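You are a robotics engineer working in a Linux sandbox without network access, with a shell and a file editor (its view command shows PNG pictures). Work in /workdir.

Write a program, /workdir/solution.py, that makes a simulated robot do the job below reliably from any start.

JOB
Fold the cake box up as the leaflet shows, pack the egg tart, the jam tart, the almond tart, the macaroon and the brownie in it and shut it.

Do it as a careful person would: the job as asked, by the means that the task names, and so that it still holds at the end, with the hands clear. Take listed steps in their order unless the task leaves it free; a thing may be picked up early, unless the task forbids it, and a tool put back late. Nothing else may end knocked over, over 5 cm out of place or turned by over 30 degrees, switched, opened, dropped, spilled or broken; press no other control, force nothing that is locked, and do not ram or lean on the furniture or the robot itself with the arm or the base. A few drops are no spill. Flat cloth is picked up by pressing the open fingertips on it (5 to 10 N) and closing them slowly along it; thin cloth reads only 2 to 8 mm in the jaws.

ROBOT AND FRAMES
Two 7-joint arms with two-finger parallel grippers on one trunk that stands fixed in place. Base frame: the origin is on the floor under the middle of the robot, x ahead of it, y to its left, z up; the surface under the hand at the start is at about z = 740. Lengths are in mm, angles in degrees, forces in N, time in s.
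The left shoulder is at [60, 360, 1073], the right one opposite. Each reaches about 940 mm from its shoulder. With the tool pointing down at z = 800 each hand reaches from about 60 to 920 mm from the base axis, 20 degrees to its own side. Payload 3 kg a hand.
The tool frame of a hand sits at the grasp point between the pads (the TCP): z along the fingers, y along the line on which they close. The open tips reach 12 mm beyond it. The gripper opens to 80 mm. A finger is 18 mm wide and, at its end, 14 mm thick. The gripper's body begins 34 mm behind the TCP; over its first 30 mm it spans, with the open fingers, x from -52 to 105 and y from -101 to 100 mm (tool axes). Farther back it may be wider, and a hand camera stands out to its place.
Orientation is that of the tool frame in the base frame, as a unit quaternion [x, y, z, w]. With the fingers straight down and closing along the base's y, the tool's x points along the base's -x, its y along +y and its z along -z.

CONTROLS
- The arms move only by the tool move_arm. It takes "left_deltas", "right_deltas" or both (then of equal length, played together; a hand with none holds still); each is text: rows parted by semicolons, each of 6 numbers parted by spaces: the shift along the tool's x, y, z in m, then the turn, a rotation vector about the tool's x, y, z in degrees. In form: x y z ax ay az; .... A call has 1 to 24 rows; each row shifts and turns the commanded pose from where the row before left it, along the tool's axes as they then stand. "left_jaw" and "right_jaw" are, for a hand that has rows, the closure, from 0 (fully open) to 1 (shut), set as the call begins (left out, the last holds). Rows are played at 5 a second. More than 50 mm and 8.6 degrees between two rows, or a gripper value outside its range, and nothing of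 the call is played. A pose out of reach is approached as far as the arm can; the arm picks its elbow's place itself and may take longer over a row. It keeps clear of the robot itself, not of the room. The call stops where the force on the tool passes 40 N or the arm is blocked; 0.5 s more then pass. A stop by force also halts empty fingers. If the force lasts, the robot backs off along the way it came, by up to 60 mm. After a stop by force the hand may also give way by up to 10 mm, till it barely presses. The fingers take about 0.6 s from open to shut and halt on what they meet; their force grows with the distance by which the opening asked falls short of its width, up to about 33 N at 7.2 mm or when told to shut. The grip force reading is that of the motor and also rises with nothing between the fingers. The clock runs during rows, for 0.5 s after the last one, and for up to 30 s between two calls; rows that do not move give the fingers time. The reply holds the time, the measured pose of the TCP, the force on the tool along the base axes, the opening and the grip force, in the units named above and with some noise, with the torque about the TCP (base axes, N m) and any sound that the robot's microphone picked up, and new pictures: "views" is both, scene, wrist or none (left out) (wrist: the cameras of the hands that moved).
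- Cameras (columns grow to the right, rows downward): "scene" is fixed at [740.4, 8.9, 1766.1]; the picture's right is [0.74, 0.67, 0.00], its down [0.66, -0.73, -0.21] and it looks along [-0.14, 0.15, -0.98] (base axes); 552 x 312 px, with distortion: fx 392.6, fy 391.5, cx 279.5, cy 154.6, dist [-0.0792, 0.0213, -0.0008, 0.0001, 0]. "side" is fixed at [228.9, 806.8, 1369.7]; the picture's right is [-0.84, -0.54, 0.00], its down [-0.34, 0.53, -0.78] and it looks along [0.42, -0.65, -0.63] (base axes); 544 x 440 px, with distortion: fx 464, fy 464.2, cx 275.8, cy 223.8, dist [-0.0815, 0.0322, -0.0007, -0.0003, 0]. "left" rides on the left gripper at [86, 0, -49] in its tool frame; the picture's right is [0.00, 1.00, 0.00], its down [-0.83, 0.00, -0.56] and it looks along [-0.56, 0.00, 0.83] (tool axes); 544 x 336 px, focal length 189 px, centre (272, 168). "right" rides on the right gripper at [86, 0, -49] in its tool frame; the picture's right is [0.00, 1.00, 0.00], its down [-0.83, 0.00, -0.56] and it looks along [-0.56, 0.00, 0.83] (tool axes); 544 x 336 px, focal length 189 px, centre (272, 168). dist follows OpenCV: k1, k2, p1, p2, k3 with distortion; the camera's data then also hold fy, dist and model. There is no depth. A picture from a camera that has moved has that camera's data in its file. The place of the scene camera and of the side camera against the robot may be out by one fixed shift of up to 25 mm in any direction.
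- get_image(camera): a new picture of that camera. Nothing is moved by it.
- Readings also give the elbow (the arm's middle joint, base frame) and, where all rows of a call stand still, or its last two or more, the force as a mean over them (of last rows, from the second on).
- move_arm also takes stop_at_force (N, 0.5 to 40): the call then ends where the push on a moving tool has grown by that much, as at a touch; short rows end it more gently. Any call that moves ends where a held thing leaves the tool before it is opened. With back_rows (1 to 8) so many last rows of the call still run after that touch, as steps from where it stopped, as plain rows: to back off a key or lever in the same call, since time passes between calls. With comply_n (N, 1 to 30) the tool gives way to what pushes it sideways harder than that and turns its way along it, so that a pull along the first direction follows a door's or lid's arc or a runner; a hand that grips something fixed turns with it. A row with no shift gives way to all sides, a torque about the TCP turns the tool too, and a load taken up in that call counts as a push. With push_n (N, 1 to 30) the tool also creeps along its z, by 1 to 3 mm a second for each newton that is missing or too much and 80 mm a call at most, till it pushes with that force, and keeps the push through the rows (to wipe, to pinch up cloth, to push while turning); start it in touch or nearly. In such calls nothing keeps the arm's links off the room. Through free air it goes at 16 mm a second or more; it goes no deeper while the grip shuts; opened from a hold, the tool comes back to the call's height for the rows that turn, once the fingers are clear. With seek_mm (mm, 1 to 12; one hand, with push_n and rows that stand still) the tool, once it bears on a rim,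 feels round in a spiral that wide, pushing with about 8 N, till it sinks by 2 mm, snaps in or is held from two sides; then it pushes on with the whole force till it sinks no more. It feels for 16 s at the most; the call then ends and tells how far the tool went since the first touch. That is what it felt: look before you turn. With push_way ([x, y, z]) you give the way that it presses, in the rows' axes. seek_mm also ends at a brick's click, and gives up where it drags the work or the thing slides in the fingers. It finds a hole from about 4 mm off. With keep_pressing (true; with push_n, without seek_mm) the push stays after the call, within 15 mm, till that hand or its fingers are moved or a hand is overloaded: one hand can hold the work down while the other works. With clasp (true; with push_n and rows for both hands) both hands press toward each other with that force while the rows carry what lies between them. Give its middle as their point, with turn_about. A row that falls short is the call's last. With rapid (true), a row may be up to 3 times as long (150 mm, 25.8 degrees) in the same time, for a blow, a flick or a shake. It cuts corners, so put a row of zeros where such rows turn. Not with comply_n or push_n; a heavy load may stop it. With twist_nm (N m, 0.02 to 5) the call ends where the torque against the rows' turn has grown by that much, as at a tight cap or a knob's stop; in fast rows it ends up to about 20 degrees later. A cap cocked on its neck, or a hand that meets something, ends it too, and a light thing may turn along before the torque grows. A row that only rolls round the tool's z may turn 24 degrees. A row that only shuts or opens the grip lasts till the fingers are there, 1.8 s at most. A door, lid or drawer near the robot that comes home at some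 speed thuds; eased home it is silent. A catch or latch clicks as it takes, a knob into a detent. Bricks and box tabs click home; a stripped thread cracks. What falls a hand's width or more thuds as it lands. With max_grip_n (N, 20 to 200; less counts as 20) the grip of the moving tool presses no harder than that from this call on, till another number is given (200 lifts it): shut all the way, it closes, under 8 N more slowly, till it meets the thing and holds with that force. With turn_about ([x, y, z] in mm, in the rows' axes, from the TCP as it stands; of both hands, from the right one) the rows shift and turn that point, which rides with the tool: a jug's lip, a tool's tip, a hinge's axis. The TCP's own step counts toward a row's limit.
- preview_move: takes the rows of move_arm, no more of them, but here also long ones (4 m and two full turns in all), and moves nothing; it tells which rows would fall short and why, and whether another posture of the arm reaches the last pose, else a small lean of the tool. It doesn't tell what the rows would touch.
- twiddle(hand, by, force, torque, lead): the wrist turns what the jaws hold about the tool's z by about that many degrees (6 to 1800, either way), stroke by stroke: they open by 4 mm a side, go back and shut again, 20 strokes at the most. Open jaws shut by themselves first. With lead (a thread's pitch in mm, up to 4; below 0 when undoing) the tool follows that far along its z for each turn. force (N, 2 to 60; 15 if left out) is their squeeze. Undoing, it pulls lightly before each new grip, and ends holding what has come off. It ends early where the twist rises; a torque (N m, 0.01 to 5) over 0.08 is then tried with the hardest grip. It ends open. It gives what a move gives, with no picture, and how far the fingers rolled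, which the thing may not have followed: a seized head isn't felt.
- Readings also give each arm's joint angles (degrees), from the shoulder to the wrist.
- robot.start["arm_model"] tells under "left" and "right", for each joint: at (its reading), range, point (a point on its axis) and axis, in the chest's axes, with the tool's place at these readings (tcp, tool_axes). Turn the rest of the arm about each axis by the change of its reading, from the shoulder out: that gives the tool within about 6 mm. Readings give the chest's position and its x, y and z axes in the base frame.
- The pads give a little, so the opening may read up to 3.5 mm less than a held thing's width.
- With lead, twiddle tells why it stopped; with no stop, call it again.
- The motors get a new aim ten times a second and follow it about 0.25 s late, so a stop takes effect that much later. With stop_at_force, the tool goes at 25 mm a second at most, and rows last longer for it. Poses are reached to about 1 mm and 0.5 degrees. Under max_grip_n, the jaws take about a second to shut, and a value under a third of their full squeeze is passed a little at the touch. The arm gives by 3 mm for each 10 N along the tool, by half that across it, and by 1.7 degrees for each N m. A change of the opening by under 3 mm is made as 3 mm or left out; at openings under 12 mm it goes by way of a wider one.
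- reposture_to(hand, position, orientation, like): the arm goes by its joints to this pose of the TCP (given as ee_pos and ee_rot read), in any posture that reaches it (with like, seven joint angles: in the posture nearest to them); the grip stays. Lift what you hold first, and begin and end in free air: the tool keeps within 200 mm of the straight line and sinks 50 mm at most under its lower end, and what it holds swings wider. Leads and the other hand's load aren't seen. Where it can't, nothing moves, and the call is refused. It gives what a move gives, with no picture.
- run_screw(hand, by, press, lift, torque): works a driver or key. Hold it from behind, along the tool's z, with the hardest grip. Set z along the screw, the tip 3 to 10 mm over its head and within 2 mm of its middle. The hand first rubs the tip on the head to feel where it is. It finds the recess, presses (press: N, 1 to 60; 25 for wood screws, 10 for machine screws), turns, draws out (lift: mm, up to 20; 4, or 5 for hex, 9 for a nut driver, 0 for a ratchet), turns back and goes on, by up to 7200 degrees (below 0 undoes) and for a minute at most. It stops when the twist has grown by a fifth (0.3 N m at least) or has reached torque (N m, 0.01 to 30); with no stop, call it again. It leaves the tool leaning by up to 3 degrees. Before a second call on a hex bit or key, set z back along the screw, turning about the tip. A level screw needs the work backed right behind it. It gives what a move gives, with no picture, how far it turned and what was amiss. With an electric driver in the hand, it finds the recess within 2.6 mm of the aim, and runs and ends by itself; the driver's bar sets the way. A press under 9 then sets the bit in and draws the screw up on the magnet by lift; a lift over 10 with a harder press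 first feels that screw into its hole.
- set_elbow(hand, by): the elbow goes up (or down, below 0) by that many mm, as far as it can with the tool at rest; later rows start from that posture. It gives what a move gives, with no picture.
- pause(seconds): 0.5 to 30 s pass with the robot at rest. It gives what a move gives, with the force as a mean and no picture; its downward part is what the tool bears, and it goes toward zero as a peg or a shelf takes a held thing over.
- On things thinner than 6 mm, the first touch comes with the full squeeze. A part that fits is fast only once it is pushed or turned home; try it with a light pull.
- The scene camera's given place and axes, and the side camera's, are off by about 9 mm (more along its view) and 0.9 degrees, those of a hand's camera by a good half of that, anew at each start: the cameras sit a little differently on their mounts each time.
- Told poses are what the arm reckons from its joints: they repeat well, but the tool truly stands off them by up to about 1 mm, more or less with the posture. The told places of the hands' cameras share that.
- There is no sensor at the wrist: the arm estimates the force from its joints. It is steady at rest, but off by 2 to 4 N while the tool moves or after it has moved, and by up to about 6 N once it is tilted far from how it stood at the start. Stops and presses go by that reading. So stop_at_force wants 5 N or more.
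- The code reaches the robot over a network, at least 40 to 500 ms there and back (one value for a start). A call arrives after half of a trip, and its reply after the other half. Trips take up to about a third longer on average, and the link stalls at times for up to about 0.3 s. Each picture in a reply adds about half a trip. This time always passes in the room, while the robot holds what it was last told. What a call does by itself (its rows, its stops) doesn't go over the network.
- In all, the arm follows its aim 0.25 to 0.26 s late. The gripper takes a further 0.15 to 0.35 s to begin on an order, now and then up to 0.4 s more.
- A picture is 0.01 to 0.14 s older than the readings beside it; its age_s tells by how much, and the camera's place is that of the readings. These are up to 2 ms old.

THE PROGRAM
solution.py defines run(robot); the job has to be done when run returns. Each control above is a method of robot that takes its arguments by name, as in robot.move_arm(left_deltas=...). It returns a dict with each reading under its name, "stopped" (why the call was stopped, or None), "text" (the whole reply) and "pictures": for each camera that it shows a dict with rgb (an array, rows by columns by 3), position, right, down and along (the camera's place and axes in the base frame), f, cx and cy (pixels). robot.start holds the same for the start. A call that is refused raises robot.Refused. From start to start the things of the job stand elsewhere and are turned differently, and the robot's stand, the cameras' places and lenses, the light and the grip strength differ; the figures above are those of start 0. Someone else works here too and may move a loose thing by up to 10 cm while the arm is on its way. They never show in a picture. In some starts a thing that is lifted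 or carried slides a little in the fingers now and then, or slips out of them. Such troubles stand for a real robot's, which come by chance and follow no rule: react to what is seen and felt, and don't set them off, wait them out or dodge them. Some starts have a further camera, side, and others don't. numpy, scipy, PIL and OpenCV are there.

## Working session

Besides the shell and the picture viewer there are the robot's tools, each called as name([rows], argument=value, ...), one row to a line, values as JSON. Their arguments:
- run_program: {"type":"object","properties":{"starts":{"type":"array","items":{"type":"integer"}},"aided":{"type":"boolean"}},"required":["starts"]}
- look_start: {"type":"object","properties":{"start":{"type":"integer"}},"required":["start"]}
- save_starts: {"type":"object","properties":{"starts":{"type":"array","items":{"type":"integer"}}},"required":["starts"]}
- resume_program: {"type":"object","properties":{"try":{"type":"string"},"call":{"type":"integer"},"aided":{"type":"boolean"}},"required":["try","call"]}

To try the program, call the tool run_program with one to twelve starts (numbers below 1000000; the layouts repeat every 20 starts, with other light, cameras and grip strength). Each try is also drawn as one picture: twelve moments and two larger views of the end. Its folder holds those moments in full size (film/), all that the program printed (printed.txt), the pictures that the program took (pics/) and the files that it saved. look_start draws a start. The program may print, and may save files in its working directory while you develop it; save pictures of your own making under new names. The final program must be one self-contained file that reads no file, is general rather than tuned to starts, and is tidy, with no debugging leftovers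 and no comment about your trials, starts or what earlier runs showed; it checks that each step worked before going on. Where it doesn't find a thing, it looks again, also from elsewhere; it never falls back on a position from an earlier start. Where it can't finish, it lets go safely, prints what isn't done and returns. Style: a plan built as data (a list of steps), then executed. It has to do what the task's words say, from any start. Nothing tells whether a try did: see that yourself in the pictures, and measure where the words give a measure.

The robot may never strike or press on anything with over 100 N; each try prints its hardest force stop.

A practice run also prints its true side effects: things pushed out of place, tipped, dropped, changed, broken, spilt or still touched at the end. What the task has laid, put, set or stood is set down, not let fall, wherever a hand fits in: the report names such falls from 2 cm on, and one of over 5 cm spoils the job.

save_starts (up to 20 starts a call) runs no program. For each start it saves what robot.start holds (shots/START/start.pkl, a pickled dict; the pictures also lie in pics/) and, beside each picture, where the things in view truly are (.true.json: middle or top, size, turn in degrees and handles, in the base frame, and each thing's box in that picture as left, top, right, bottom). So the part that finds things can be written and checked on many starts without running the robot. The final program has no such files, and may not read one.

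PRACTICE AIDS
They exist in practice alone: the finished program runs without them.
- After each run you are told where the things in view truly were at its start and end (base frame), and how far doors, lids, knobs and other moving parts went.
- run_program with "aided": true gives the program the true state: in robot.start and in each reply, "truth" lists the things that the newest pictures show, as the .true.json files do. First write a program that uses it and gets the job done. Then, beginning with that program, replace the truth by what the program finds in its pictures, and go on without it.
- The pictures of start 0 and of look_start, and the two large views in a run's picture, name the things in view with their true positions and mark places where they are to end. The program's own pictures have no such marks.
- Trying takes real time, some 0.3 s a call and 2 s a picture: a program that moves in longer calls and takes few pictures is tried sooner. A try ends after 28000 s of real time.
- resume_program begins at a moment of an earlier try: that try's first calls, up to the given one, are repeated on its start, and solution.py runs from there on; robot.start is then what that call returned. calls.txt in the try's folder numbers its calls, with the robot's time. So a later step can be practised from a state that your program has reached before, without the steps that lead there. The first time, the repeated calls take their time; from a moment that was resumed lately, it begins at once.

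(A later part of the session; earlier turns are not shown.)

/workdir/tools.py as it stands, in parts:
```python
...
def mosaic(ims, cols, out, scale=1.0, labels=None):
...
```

```bash
cd /workdir; cat runs/044_start{13,37}/log.txt | sed 's/\.0\b//g; s/False/-/g; s/True/STOP/g; s/, / /g; s/ tart//'
```

```text
egg 50.5 [- (1.7 50.4) (1.1 50.4) (1.1 50.4) STOP [467 -76 763] 0 1.8 50.4]
egg 50.5 [STOP (1.3 50) (1.4 50) (1.8 50) - [467 -76 776] 0 1.5 50]
egg 50.5 [- (1.9 50.4) (1.6 50) (1.4 50) STOP [466 -77 764] 0 1.5 50]
egg 50.5 [STOP (11.1 43.9) (1.5 50.8) (0.2 50.4) - [466 -76 776] 0 0.8 50.8]
egg 50.5 [- (1.4 50.8) (0.8 50.4) (1.2 50.4) STOP [466 -77 764] 0 0.7 50.4]
egg 50.5 [STOP (1 49.7) (1.5 49.7) (1.8 49.7) - [466 -76 777] 0 1.4 49.7]
jam 49 [- (2 49) (1.8 49) (2.2 49) STOP [463 -160 764] 0 2 49]
jam 49 [STOP (23.4 46.1) (1.6 49.7) (0.6 48.6) - [462 -161 776] 0 0.7 49]
jam 49 [- (1.3 49.3) (1 49) (1.4 49) STOP [463 -161 763] 0 0.9 49]
jam 49 [- (1.1 49.7) (1.2 49.3) (0.5 49.3) - [462 -160 777] 0 0.8 49.3]
jam 49 [- (1.2 49.3) (1.1 49.3) (1.2 49.3) - [463 -161 777] 0 1 49.3]
jam 49 [- (1.9 49.3) (0.7 49) (0.8 49) STOP [462 -161 764] 0 1.1 49]
almond 47.5 [STOP (2.2 47.5) (2.1 47.5) (2.8 47.9) - [552 -81 776] 0 2.2 47.5]
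almond 47.5 [- (3.6 47.5) (2.6 47.5) (2 47.5) STOP [552 -81 764] 0 2.5 47.5]
almond 47.5 [- (1.8 47.9) (2 47.9) (2.8 47.9) STOP [552 -81 761] 0 10.6 41]
almond 47.5 [- (2.2 47.5) (0.7 47.2) (1.3 47.2) STOP [553 -81 760] 0 1.8 47.5]
almond 47.5 [- (1.3 47.9) (0.7 47.5) (1.2 47.5) - [552 -81 776] 0 0.9 47.5]
almond 47.5 [STOP (3.2 45.4) (1 47.2) (1.5 47.2) - [552 -81 775] 0 1.4 47.2]
macaroon 43 [- (2.9 42.8) (1.4 42.5) (1.2 42.5) STOP [548 -165 763] 0 1.1 42.5]
macaroon 43 [STOP (1.2 42.5) (1.3 42.5) (1.2 42.5) - [547 -165 777] 0 1.8 42.5]
macaroon 43 [STOP (1.5 42.5) (1.7 42.5) (1.1 42.5) - [548 -165 778] 0 1.2 42.5]
macaroon 43 [- (1.4 42.8) (1.2 42.8) (0.8 42.8) STOP [548 -165 765] 0 1 42.8]
macaroon 43 [- (1.1 43.2) (0.6 43.2) (1.1 43.2) - [548 -166 778] 0 0.7 43.2]
macaroon 43 [STOP (3.4 40.3) (1 43.6) (0.1 42.8) - [547 -166 779] 0 0.9 43.2]
brownie 39.5 [STOP (2.2 39.2) (1.9 39.2) (1.5 39.2) - [635 -128 777] 0 1.8 39.2]
brownie 39.5 [- (1.9 40) (1.3 40) (1.8 40) - [634 -128 777] 0 2.1 40]
brownie 39.5 [STOP (2.7 38.2) (1.8 38.2) (2.4 38.2) - [634 -128 777] 0 2.1 38.2]
brownie 39.5 [- (2.1 40) (1.3 40) (1.9 40) - [635 -128 777] 0 1.4 40]
brownie 39.5 [- (1.9 38.5) (1.7 38.5) (1.8 38.5) - [635 -127 777] 0 2.3 38.5]
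brownie 39.5 [- (1.9 40) (1.3 40) (0.9 40) - [635 -128 777] 0 1.8 40]
egg 50.5 [- (1.8 50.9) (1.1 50.5) (1.7 50.5) STOP [507 -133 764] 0 1.2 50.5]
egg 50.5 [- (3.3 50.9) (1.6 50.2) (1.3 50.2) STOP [507 -133 762] 0 1.5 50.2]
egg 50.5 [- (2.3 50.7) (1.5 50.4) (1.8 50.4) STOP [507 -133 762] 0 1.3 50.4]
egg 50.5 [- (2.3 51.1) (1.1 50.7) (2 50.7) - [507 -133 777] 0 1.4 50.7]
egg 50.5 [- (1.8 50.9) (1.4 50.4) (1.4 50.4) STOP [506 -133 762] 0 1.2 50.4]
egg 50.5 [- (3.7 51.3) (1.6 50.4) (1.2 50.4) STOP [507 -133 762] 0 1.5 50.4]
jam 49 [- (1.9 49.2) (1.5 49) (2.1 49) STOP [503 -217 764] 0 1.8 49]
jam 49 [- (3.3 49.6) (2 49) (1.8 49) STOP [503 -217 762] 0 2 49]
jam 49 [- (3 50.2) (1.5 49.8) (1.7 49.8) - [503 -217 777] 0 1.8 49.8]
jam 49 [- (1.9 49.8) (1.8 49.4) (1.6 49.4) - [503 -217 777] 0 1.2 49.4]
jam 49 [- (5 49.8) (0 49.6) (12.8 45.8) STOP [503 -217 761] 0 0.1 49.2]
jam 49 [- (2.1 50) (1.7 49.2) (1.2 49.2) STOP [503 -218 769] 0 1 49.2]
almond 47.5 [- (2.4 47.9) (2.4 47.7) (2.1 47.7) STOP [591 -137 764] 0 2.8 47.7]
almond 47.5 [- (2.6 48.1) (2 47.9) (1.7 47.9) - [591 -137 777] 0 2.4 47.9]
almond 47.5 [- (4.5 48.5) (2.2 48.1) (1.6 48.1) - [591 -137 777] 0 1.9 48.1]
almond 47.5 [- (3.1 48.5) (2 48.1) (2 48.1) - [591 -137 777] 0 2 48.1]
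almond 47.5 [- (3.8 47.5) (1.3 47.7) (1.4 47.9) - [592 -137 777] 0 1.6 47.9]
almond 47.5 [- (3 48.5) (1.2 47.5) (1.7 47.5) STOP [592 -137 762] 0 1.9 47.5]
macaroon 43 [STOP (1.5 42.8) (0.8 42.6) (1.1 42.6) - [574 -194 778] 0 1 42.6]
macaroon 43 [- (1 43.1) (1 42.9) (0.6 42.9) STOP [574 -194 765] 0 1.3 42.9]
macaroon 43 [- (1.1 43.7) (1.4 43.3) (1.2 43.3) - [574 -194 778] 0 0.8 43.3]
macaroon 43 [- (2.7 43.1) (1.1 42.6) (1.2 42.6) STOP [574 -194 763] 0 1 42.6]
macaroon 43 [- (1.4 43.1) (1.4 42.9) (1.5 42.9) STOP [574 -194 765] 0 0.6 42.9]
macaroon 43 [- (1.3 43.5) (0.7 43.3) (1 43.3) - [574 -194 778] 0 1 43.3]
brownie 39.5 [- (1.2 40.1) (1.5 40.3) (2.6 40.5) - [674 -183 776] 0 2.7 40.3]
brownie 39.5 [- (2.3 39.7) (1.5 39.7) (1.9 40.1) - [675 -184 777] 0 2.5 40.1]
brownie 39.5 [- (5.6 39) (1 39.3) (1.3 39.7) STOP [674 -184 765] 0 2.1 39.7]
brownie 39.5 [- (0.5 39.5) (2.5 40.7) (1.9 40.5) - [675 -183 777] 0 2.8 40.9]
brownie 39.5 [- (0.6 39.3) (2.6 40.3) (1.2 39.7) - [675 -183 777] 0 2.2 40.5]
brownie 39.5 [- (1.8 40.5) (2.7 40.7) (3 40.7) - [675 -183 777] 0 2 40.7]
```

```bash
cd /workdir
python3 - <<'E'
from tools import *
fs=sorted(glob.glob('runs/044_start37/pics/*right.png')); g=sorted(glob.glob('runs/044_start13/pics/*right.png'))
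sel=[fs[i] for i in(2,3,23,30)]+[g[i] for i in(9,16,24,31)]+[sorted(glob.glob(f'runs/041_start{s}/pics/*right.png'))[-1] for s in(4,12,15)]+['runs/044_start37/pics/000_right.png']
mosaic([cv2.imread(f) for f in sel],3,'tmp/a.png',1.0)
E
```

```text
(no output)
```

View /workdir/tmp/a.png

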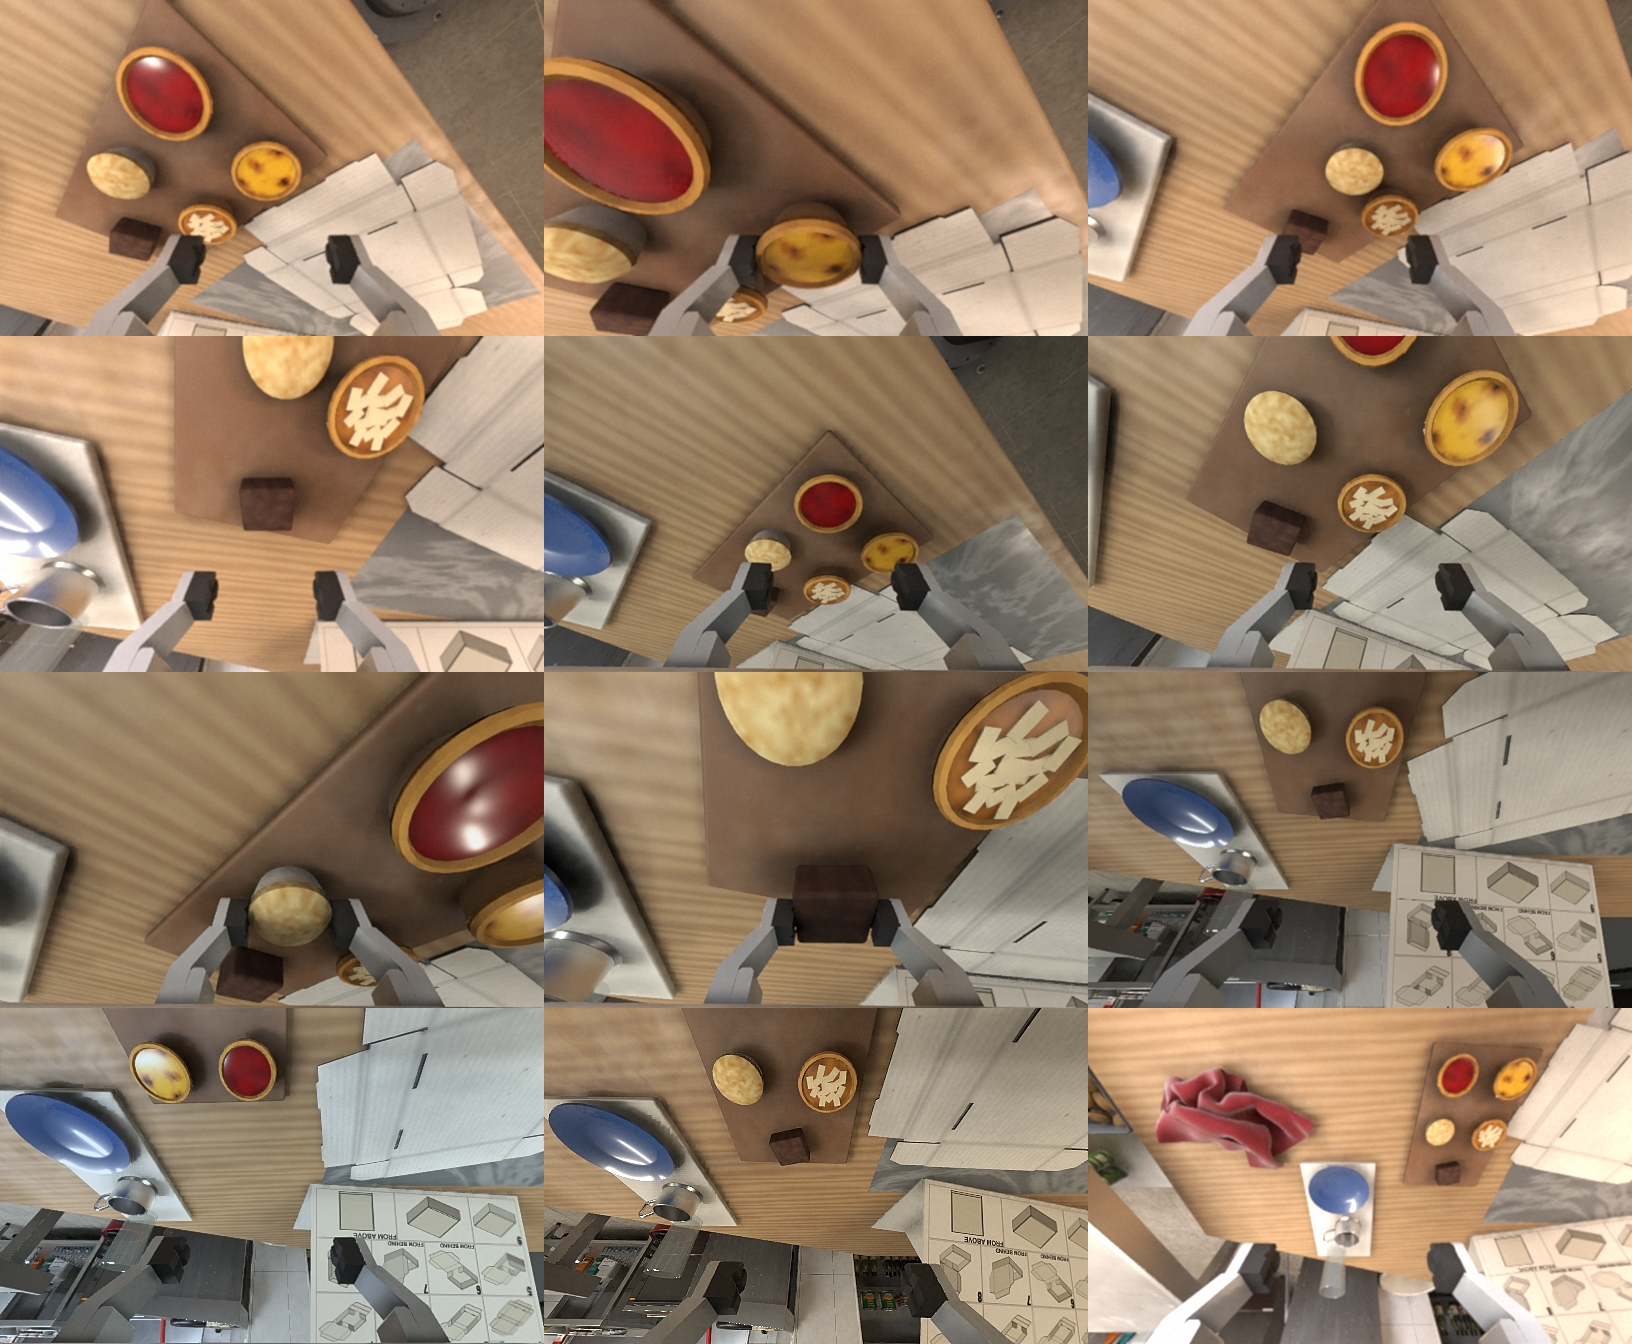

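```bash
cd /workdir; ls; ls src dev tmp; cat src/a_head.py; cat src/b_model.py
```

```text
dev
kin.py
log.txt
mk
mock.py
pics
runs
shots
solution.py
src
start0
tmp
tools.py
vt.py
dev:
base0.py
e1.py
e10.py
e11.py
e12.py
e13.py
e14.py
e15.py
e16.py
e17.py
e18.py
e19.py
e2.py
e20.py
e21.py
e22.py
e23.py
e24.py
e25.py
e26.py
e27.py
e28.py
e3.py
e4.py
e5.py
e6.py
e7.py
e8.py
e9.py
hhook_ok.py
lib.py

src:
a_head.py
b_model.py

tmp:
a.png
b.png
c.png
edge.py
flat.npy
g.py
k.py
k2.py
pack.py
t1.py
t2.py
t3.py
"""Fold the cake box, pack the five pastries in it and shut it.

Lengths are in mm, angles in degrees, forces in N. The box frame lies on the table under the
middle of the base: x across the box (the left side is at -x), y toward the lid, z up.
"""
import re
from collections import namedtuple

import cv2
import numpy as np
from scipy.spatial.transform import Rotation

X, Y, Z = np.eye(3)
TABLE = 740.0
Pose = namedtuple("Pose", "p R")


class Trouble(Exception):
    """A step did not work."""


# ---------------------------------------------------------------- geometry

def sin(angle):
    return np.sin(np.radians(angle))


def cos(angle):
    return np.cos(np.radians(angle))


def vec(*values):
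    return np.array(values, float)


def unit(v):
    return v / np.maximum(np.linalg.norm(v, axis=-1, keepdims=True), 1e-9)


def heading(angle):
    return vec(cos(angle), sin(angle), 0)


def turn(axis, angle):
    return cv2.Rodrigues(np.radians(angle) * unit(axis))[0]


def wrap(angle, period=360):
    return (angle + period / 2) % period - period / 2


# ---------------------------------------------------------------- the box as hinged panels

HALF_CARD = 1.5


def mirrored(outline):
    flipped = [(-x, y) for x, y in outline]
    return flipped[1::-1] + flipped[:1:-1]


SIDE = [(86.5, 88.2), (86.5, -88.2), (134.5, -88.2), (134.5, 88.2)]
FRONT_EAR = [(132.5, -88.2), (90, -88.2), (90, -147.8), (122.5, -147.8), (132.5, -128)]
BACK_EAR = [(90, 88.2), (132.5, 88.2), (132.5, 123.5), (122.5, 143.4), (90, 143.4)]
WING = [(82.1, 306), (82.1, 146), (90, 147.5), (99.3, 154), (106.3, 162), (114.6, 175),
        (122.1, 190.5), (122.1, 290)]

# name: (parent, convex outline on the flat blank, counter-clockwise, beginning with the hinge)
PANELS = {
    "base": (None, [(-86.5, -91.6), (86.5, -91.6), (86.5, 91.7), (-86.5, 91.7)]),
    "left side": ("base", mirrored(SIDE)),
    "right side": ("base", SIDE),
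    "left front ear": ("left side", mirrored(FRONT_EAR)),
    "right front ear": ("right side", FRONT_EAR),
    "left back ear": ("left side", mirrored(BACK_EAR)),
    "right back ear": ("right side", BACK_EAR),
    "front wall": ("base", [(88, -91.6), (-88, -91.6), (-88, -139.5), (88, -139.5)]),
    "wall top": ("front wall", [(84, -139.5), (-84, -139.5), (-84, -146.3), (84, -146.3)]),
    "inner wall": ("wall top", [(83.6, -146.3), (-83.6, -146.3), (-80.8, -192.3), (80.8, -192.3)]),
    "back wall": ("base", [(-86.2, 91.7), (86.2, 91.7), (86.2, 139.7), (-86.2, 139.7)]),
    "lid": ("back wall", [(-82.1, 139.7), (82.1, 139.7), (82.1, 312), (-82.1, 312)]),
    "left lid wing": ("lid", mirrored(WING)),
    "right lid wing": ("lid", WING),
    "lid flap": ("lid", [(-77.7, 312), (77.7, 312), (65.9, 352.1), (-65.9, 352.1)]),
}
HINGES = list(PANELS)[1:]


class Panel:
    """A panel's outline as half-planes and as a row of sample points."""

    def __init__(self, name):
        self.parent, outline = PANELS[name]
        corners = np.c_[np.array(outline, float), np.zeros(len(outline))]
        sides = np.roll(corners, -1, axis=0) - corners
        self.pivot, self.axis = corners[0], unit(sides[0])
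        self.normals = unit(np.cross(sides, Z))
        self.offsets = np.sum(self.normals * corners, axis=1)
        counts = (np.linalg.norm(sides, axis=1) // 5).astype(int)
        index = np.repeat(np.arange(len(corners)), counts)
        share = np.concatenate([(np.arange(n) + 1) / (n + 1) for n in counts])
        self.points = corners[index] + share[:, None] * sides[index]
        self.outward = self.normals[index]
        self.cut = np.full(len(index), self.parent is not None) & (index > 0)
        for parent, other in PANELS.values():
            if parent == name:
                a, b = vec(*other[0], 0), vec(*other[1], 0)
                self.cut &= np.linalg.norm(np.cross(self.points - a, unit(b - a)), axis=1) > 0.5


MODEL = {name: Panel(name) for name in PANELS}


def box_frame(state):
    return Pose(vec(state["x"], state["y"], state["z"]), turn(Z, state["yaw"]))


def panel_frames(state):
    """For each panel, the pose that takes points of the flat blank to the base frame."""
    frame = box_frame(state)
    frames = {"base": Pose(frame.p + HALF_CARD * Z, frame.R)}
    for name in HINGES:
        panel = MODEL[name]
        p, R = frames[panel.parent]
        fold = turn(panel.axis, state[name])
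        frames[name] = Pose(p + R @ (panel.pivot - fold @ panel.pivot), R @ fold)
    return frames


def first_card(frames, eye, points, skip):
    """How far the sight line to each point runs before it meets card; the point lies at 1."""
    nearest = np.full(len(points), np.inf)
    for name, (p, R) in frames.items():
        if name != skip:
            start, way = (eye - p) @ R, (points - eye) @ R
            reach = -start[2] / np.where(np.abs(way[:, 2]) < 1e-9, 1e-9, way[:, 2])
            spot = start + reach[:, None] * way
            inside = np.all(spot @ MODEL[name].normals.T < MODEL[name].offsets + 1, axis=1)
            nearest = np.where(inside & (reach > 0), np.minimum(nearest, reach), nearest)
    return nearest


# ---------------------------------------------------------------- pictures

MOUNT = {hand: [f"{hand} camera {i}" for i in range(6)] for hand in ("left", "right")}


def lookup(image, pixels):
    flat = pixels.reshape(-1, 2).astype(np.float32)
    padded = np.resize(flat, (len(flat) // 1000 + 1, 1000, 2))
    values = cv2.remap(image, padded, None, cv2.INTER_LINEAR, borderMode=cv2.BORDER_REPLICATE)
    values = values.reshape(-1, *image.shape[2:])[:len(flat)]
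    return values.reshape(pixels.shape[:-1] + image.shape[2:])


class View:
    """A hand camera's picture. The state holds the correction of the camera's mount."""

    def __init__(self, hand, picture, tool, opening):
        self.hand, self.tool, self.opening = hand, tool, opening
        self.rgb = np.asarray(picture["rgb"], np.float32)
        self.grey = self.rgb @ np.float32([0, 0.25, 0.75]) + 12
        self.told = Pose(vec(*picture["position"]),
                         np.array([picture[k] for k in ("right", "down", "along")], float).T)
        self.focal, self.centre = picture["f"], vec(picture["cx"], picture["cy"]) - 0.5

    def camera(self, state):
        mount = vec(*(state[key] for key in MOUNT[self.hand]))
        return Pose(self.told.p + self.told.R @ mount[:3],
                    self.told.R @ cv2.Rodrigues(np.radians(mount[3:]))[0])

    def project(self, state, points):
        p, R = self.camera(state)
        local = (points - p) @ R
        return local[..., :2] / np.maximum(local[..., 2:], 1) * self.focal + self.centre

    def shows(self, state, points):
        """Which points fall into the picture and are not behind the hand's own fingers."""
        u, v = np.moveaxis(self.project(state, points), -1, 0)
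        rows, columns = self.grey.shape
        seen = (u > 5) & (u < columns - 6) & (v > 5) & (v < rows - 24)
        eye = (self.camera(state).p - self.tool.p) @ self.tool.R
        way = (points - self.tool.p) @ self.tool.R - eye
        for level in (-11, 11):
            reach = (level - eye[0]) / np.minimum(way[..., 0], -1e-6)
            aside = np.abs(eye[1] + reach * way[..., 1]) - self.opening / 2
            depth = eye[2] + reach * way[..., 2]
            seen &= ~((reach < 1) & (depth < 17) & (aside > -5) & (aside < 32))
        return seen


Edges = namedtuple("Edges", "panel flat points pixels normals")


def visible_edges(state, view, names, outline_only=False):
    """Sample points of these panels at which the picture should go from card to darker:
    the outline against the table, and the borders of the brown cut edges."""
    frames, eye = panel_frames(state), view.camera(state).p
    parts = []
    for name in names:
        panel, (p, R) = MODEL[name], frames[name]
        face = np.repeat([1.0, -1.0], len(panel.points))[:, None]
        flat = np.tile(panel.points, (2, 1)) + face * HALF_CARD * Z
        points, outward = p + flat @ R.T, np.tile(panel.outward, (2, 1)) @ R.T
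        along, sight = np.cross(R[:, 2], outward), unit(points - eye)
        facing = -np.sum(sight * face * R[:, 2], axis=1)
        cut_in_view = np.tile(panel.cut, 2) & (np.sum(sight * outward, axis=1) < -0.35)
        across = unit(np.cross(along, sight))
        darker = np.where(cut_in_view[:, None], -face * R[:, 2], outward)
        across *= np.sign(np.sum(across * darker, axis=1))[:, None]
        probes = np.concatenate([points + k * across for k in (0, 2.5, 5, -3)])
        here, near, far, behind = first_card(frames, eye, probes, name).reshape(4, -1)
        keep = (facing > 0.12) & np.isinf(near) & np.isinf(far)
        if not outline_only:
            keep |= cut_in_view & ((facing > 0.08) | np.isfinite(behind))
        keep &= (here > 0.985) & view.shows(state, points)
        pixels = view.project(state, points)
        normals = unit(view.project(state, points + along) - pixels)[:, ::-1] * (1, -1)
        side = np.sum(normals * (view.project(state, points + across) - pixels), axis=1)
        normals *= np.sign(side)[:, None]
        parts.append([a[keep] for a in (np.full(len(flat), name), flat, points, pixels, normals)])
    return Edges(*(np.concatenate(column) for column in zip(*parts)))


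def find_steps(image, pixels, normals, span):
    """Along each normal: the offset of the likeliest fall in the image, and its relative size."""
    offsets = np.arange(-span - 1.5, span + 1.51, 0.5)
    spots = pixels[:, None] + offsets[None, :, None] * normals[:, None]
    tangent = (normals[:, ::-1] * (1, -1))[:, None]
    profile = sum(lookup(image, spots + k * tangent) for k in np.linspace(-3.5, 3.5, 6))
    fall, level = profile[:, :-4] - profile[:, 4:], profile[:, :-4] + profile[:, 4:]
    offsets = offsets[2:-2]
    peak = (fall[:, 1:-1] >= fall[:, :-2]) & (fall[:, 1:-1] > fall[:, 2:])
    merit = (2 * fall / level)[:, 1:-1] * peak
    best = 1 + np.argmax(merit * np.exp(-0.5 * (offsets[1:-1] / span) ** 2), axis=1)
    rows = np.arange(len(pixels))
    a, b, c = (fall[rows, best + k] for k in (-1, 0, 1))
    shift = np.clip(0.5 * (a - c) / np.minimum(a - 2 * b + c, -1e-6), -0.5, 0.5)
    return offsets[best] + 0.5 * shift, merit[rows, best - 1]


def search_place(state, view, names, span, yaw_span):
    """Shift and turn the box in the state to where its edges best match the picture."""
    edges = visible_edges(state, view, names)
    slope = np.dstack(np.gradient(cv2.GaussianBlur(np.log(view.grey), (0, 0), 3))[::-1])
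    centre, best = box_frame(state).p, (-np.inf, 0, 0, 0)
    stride = 1 + len(edges.points) // 160
    points, normals = edges.points[::stride] - centre, edges.normals[::stride]
    grid = np.arange(-span, span + 1, 6.0)
    shifts = np.stack(np.meshgrid(grid, grid, [0.0]), axis=-1).reshape(-1, 1, 3)
    for yaw in np.arange(-yaw_span, yaw_span + 1, 2.5):
        moved = centre + points @ turn(Z, yaw).T + shifts
        turned = normals @ turn(Z, yaw)[:2, :2]
        fall = -np.sum(lookup(slope, view.project(state, moved)) * turned, axis=-1)
        merit = np.sum(np.clip(fall, -0.012, 0.035) * view.shows(state, moved), axis=1)
        best = max(best, (merit.max(), *shifts[merit.argmax(), 0, :2], yaw))
    for key, change in zip(("x", "y", "yaw"), best[1:]):
        state[key] += change


def search_hinge(state, views, hinge, angles, names):
    """Set the hinge in the state to the angle at which these panels best match the pictures."""
    def merit(angle):
        trial, total = {**state, hinge: angle}, 0
        for view in views:
            edges = visible_edges(trial, view, names)
            offset, size = find_steps(view.grey, edges.pixels, edges.normals, 1.5)
            total += np.sum(np.minimum(size, 0.4) * np.exp(-0.5 * offset ** 2) - 0.08)
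        return total
    state[hinge] = max(angles, key=merit)


def fit(state, views, names, free, spans=(8, 4, 2, 2), outline_only=False):
    """Refine the free entries of the state (name: expected error) on the panels' edges."""
    keys, spread = list(free), vec(*free.values())
    prior = vec(*(state[key] for key in keys))
    for span in spans:
        matches = []
        for view in views:
            edges = visible_edges(state, view, names, outline_only)
            offset, size = find_steps(view.grey, edges.pixels, edges.normals, span)
            found = edges.pixels + offset[:, None] * edges.normals
            matches.append((view, edges, found, np.clip((size - 0.04) / 0.12, 0, 1)))

        def misses(values):
            trial = {**state, **dict(zip(keys, values))}
            frames, out = panel_frames(trial), []
            for view, edges, found, _ in matches:
                points = np.zeros_like(edges.flat)
                for name in names:
                    own = edges.panel == name
                    points[own] = frames[name].p + edges.flat[own] @ frames[name].R.T
                out.append(np.sum((view.project(trial, points) - found) * edges.normals, axis=1))
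            return np.concatenate(out)

        values = vec(*(state[key] for key in keys))
        miss, trust = misses(values), np.concatenate([match[3] for match in matches])
        jacobian = np.array([misses(values + d) - miss for d in 0.01 * np.eye(len(keys))]).T / 0.01
        step = np.zeros(len(keys))
        for scale in span * vec(1, 0.6, 0.4, 0.3, 0.25, 0.25):
            weight = trust / (1 + ((miss + jacobian @ step) / scale) ** 2) ** 2
            step = -np.linalg.solve(jacobian.T * weight @ jacobian + np.diag(spread ** -2),
                                    jacobian.T * weight @ miss + (values - prior) / spread ** 2)
        state.update(zip(keys, values + step))


def agreement(state, views, names):
    """The share of the panels' expected edge points that the pictures show, and their number."""
    good = []
    for view in views:
        edges = visible_edges(state, view, names)
        offset, size = find_steps(view.grey, edges.pixels, edges.normals, 2)
        good.extend((np.abs(offset) < 1.3) & (size > 0.06))
    return np.sum(good) / max(len(good), 1), len(good)
```

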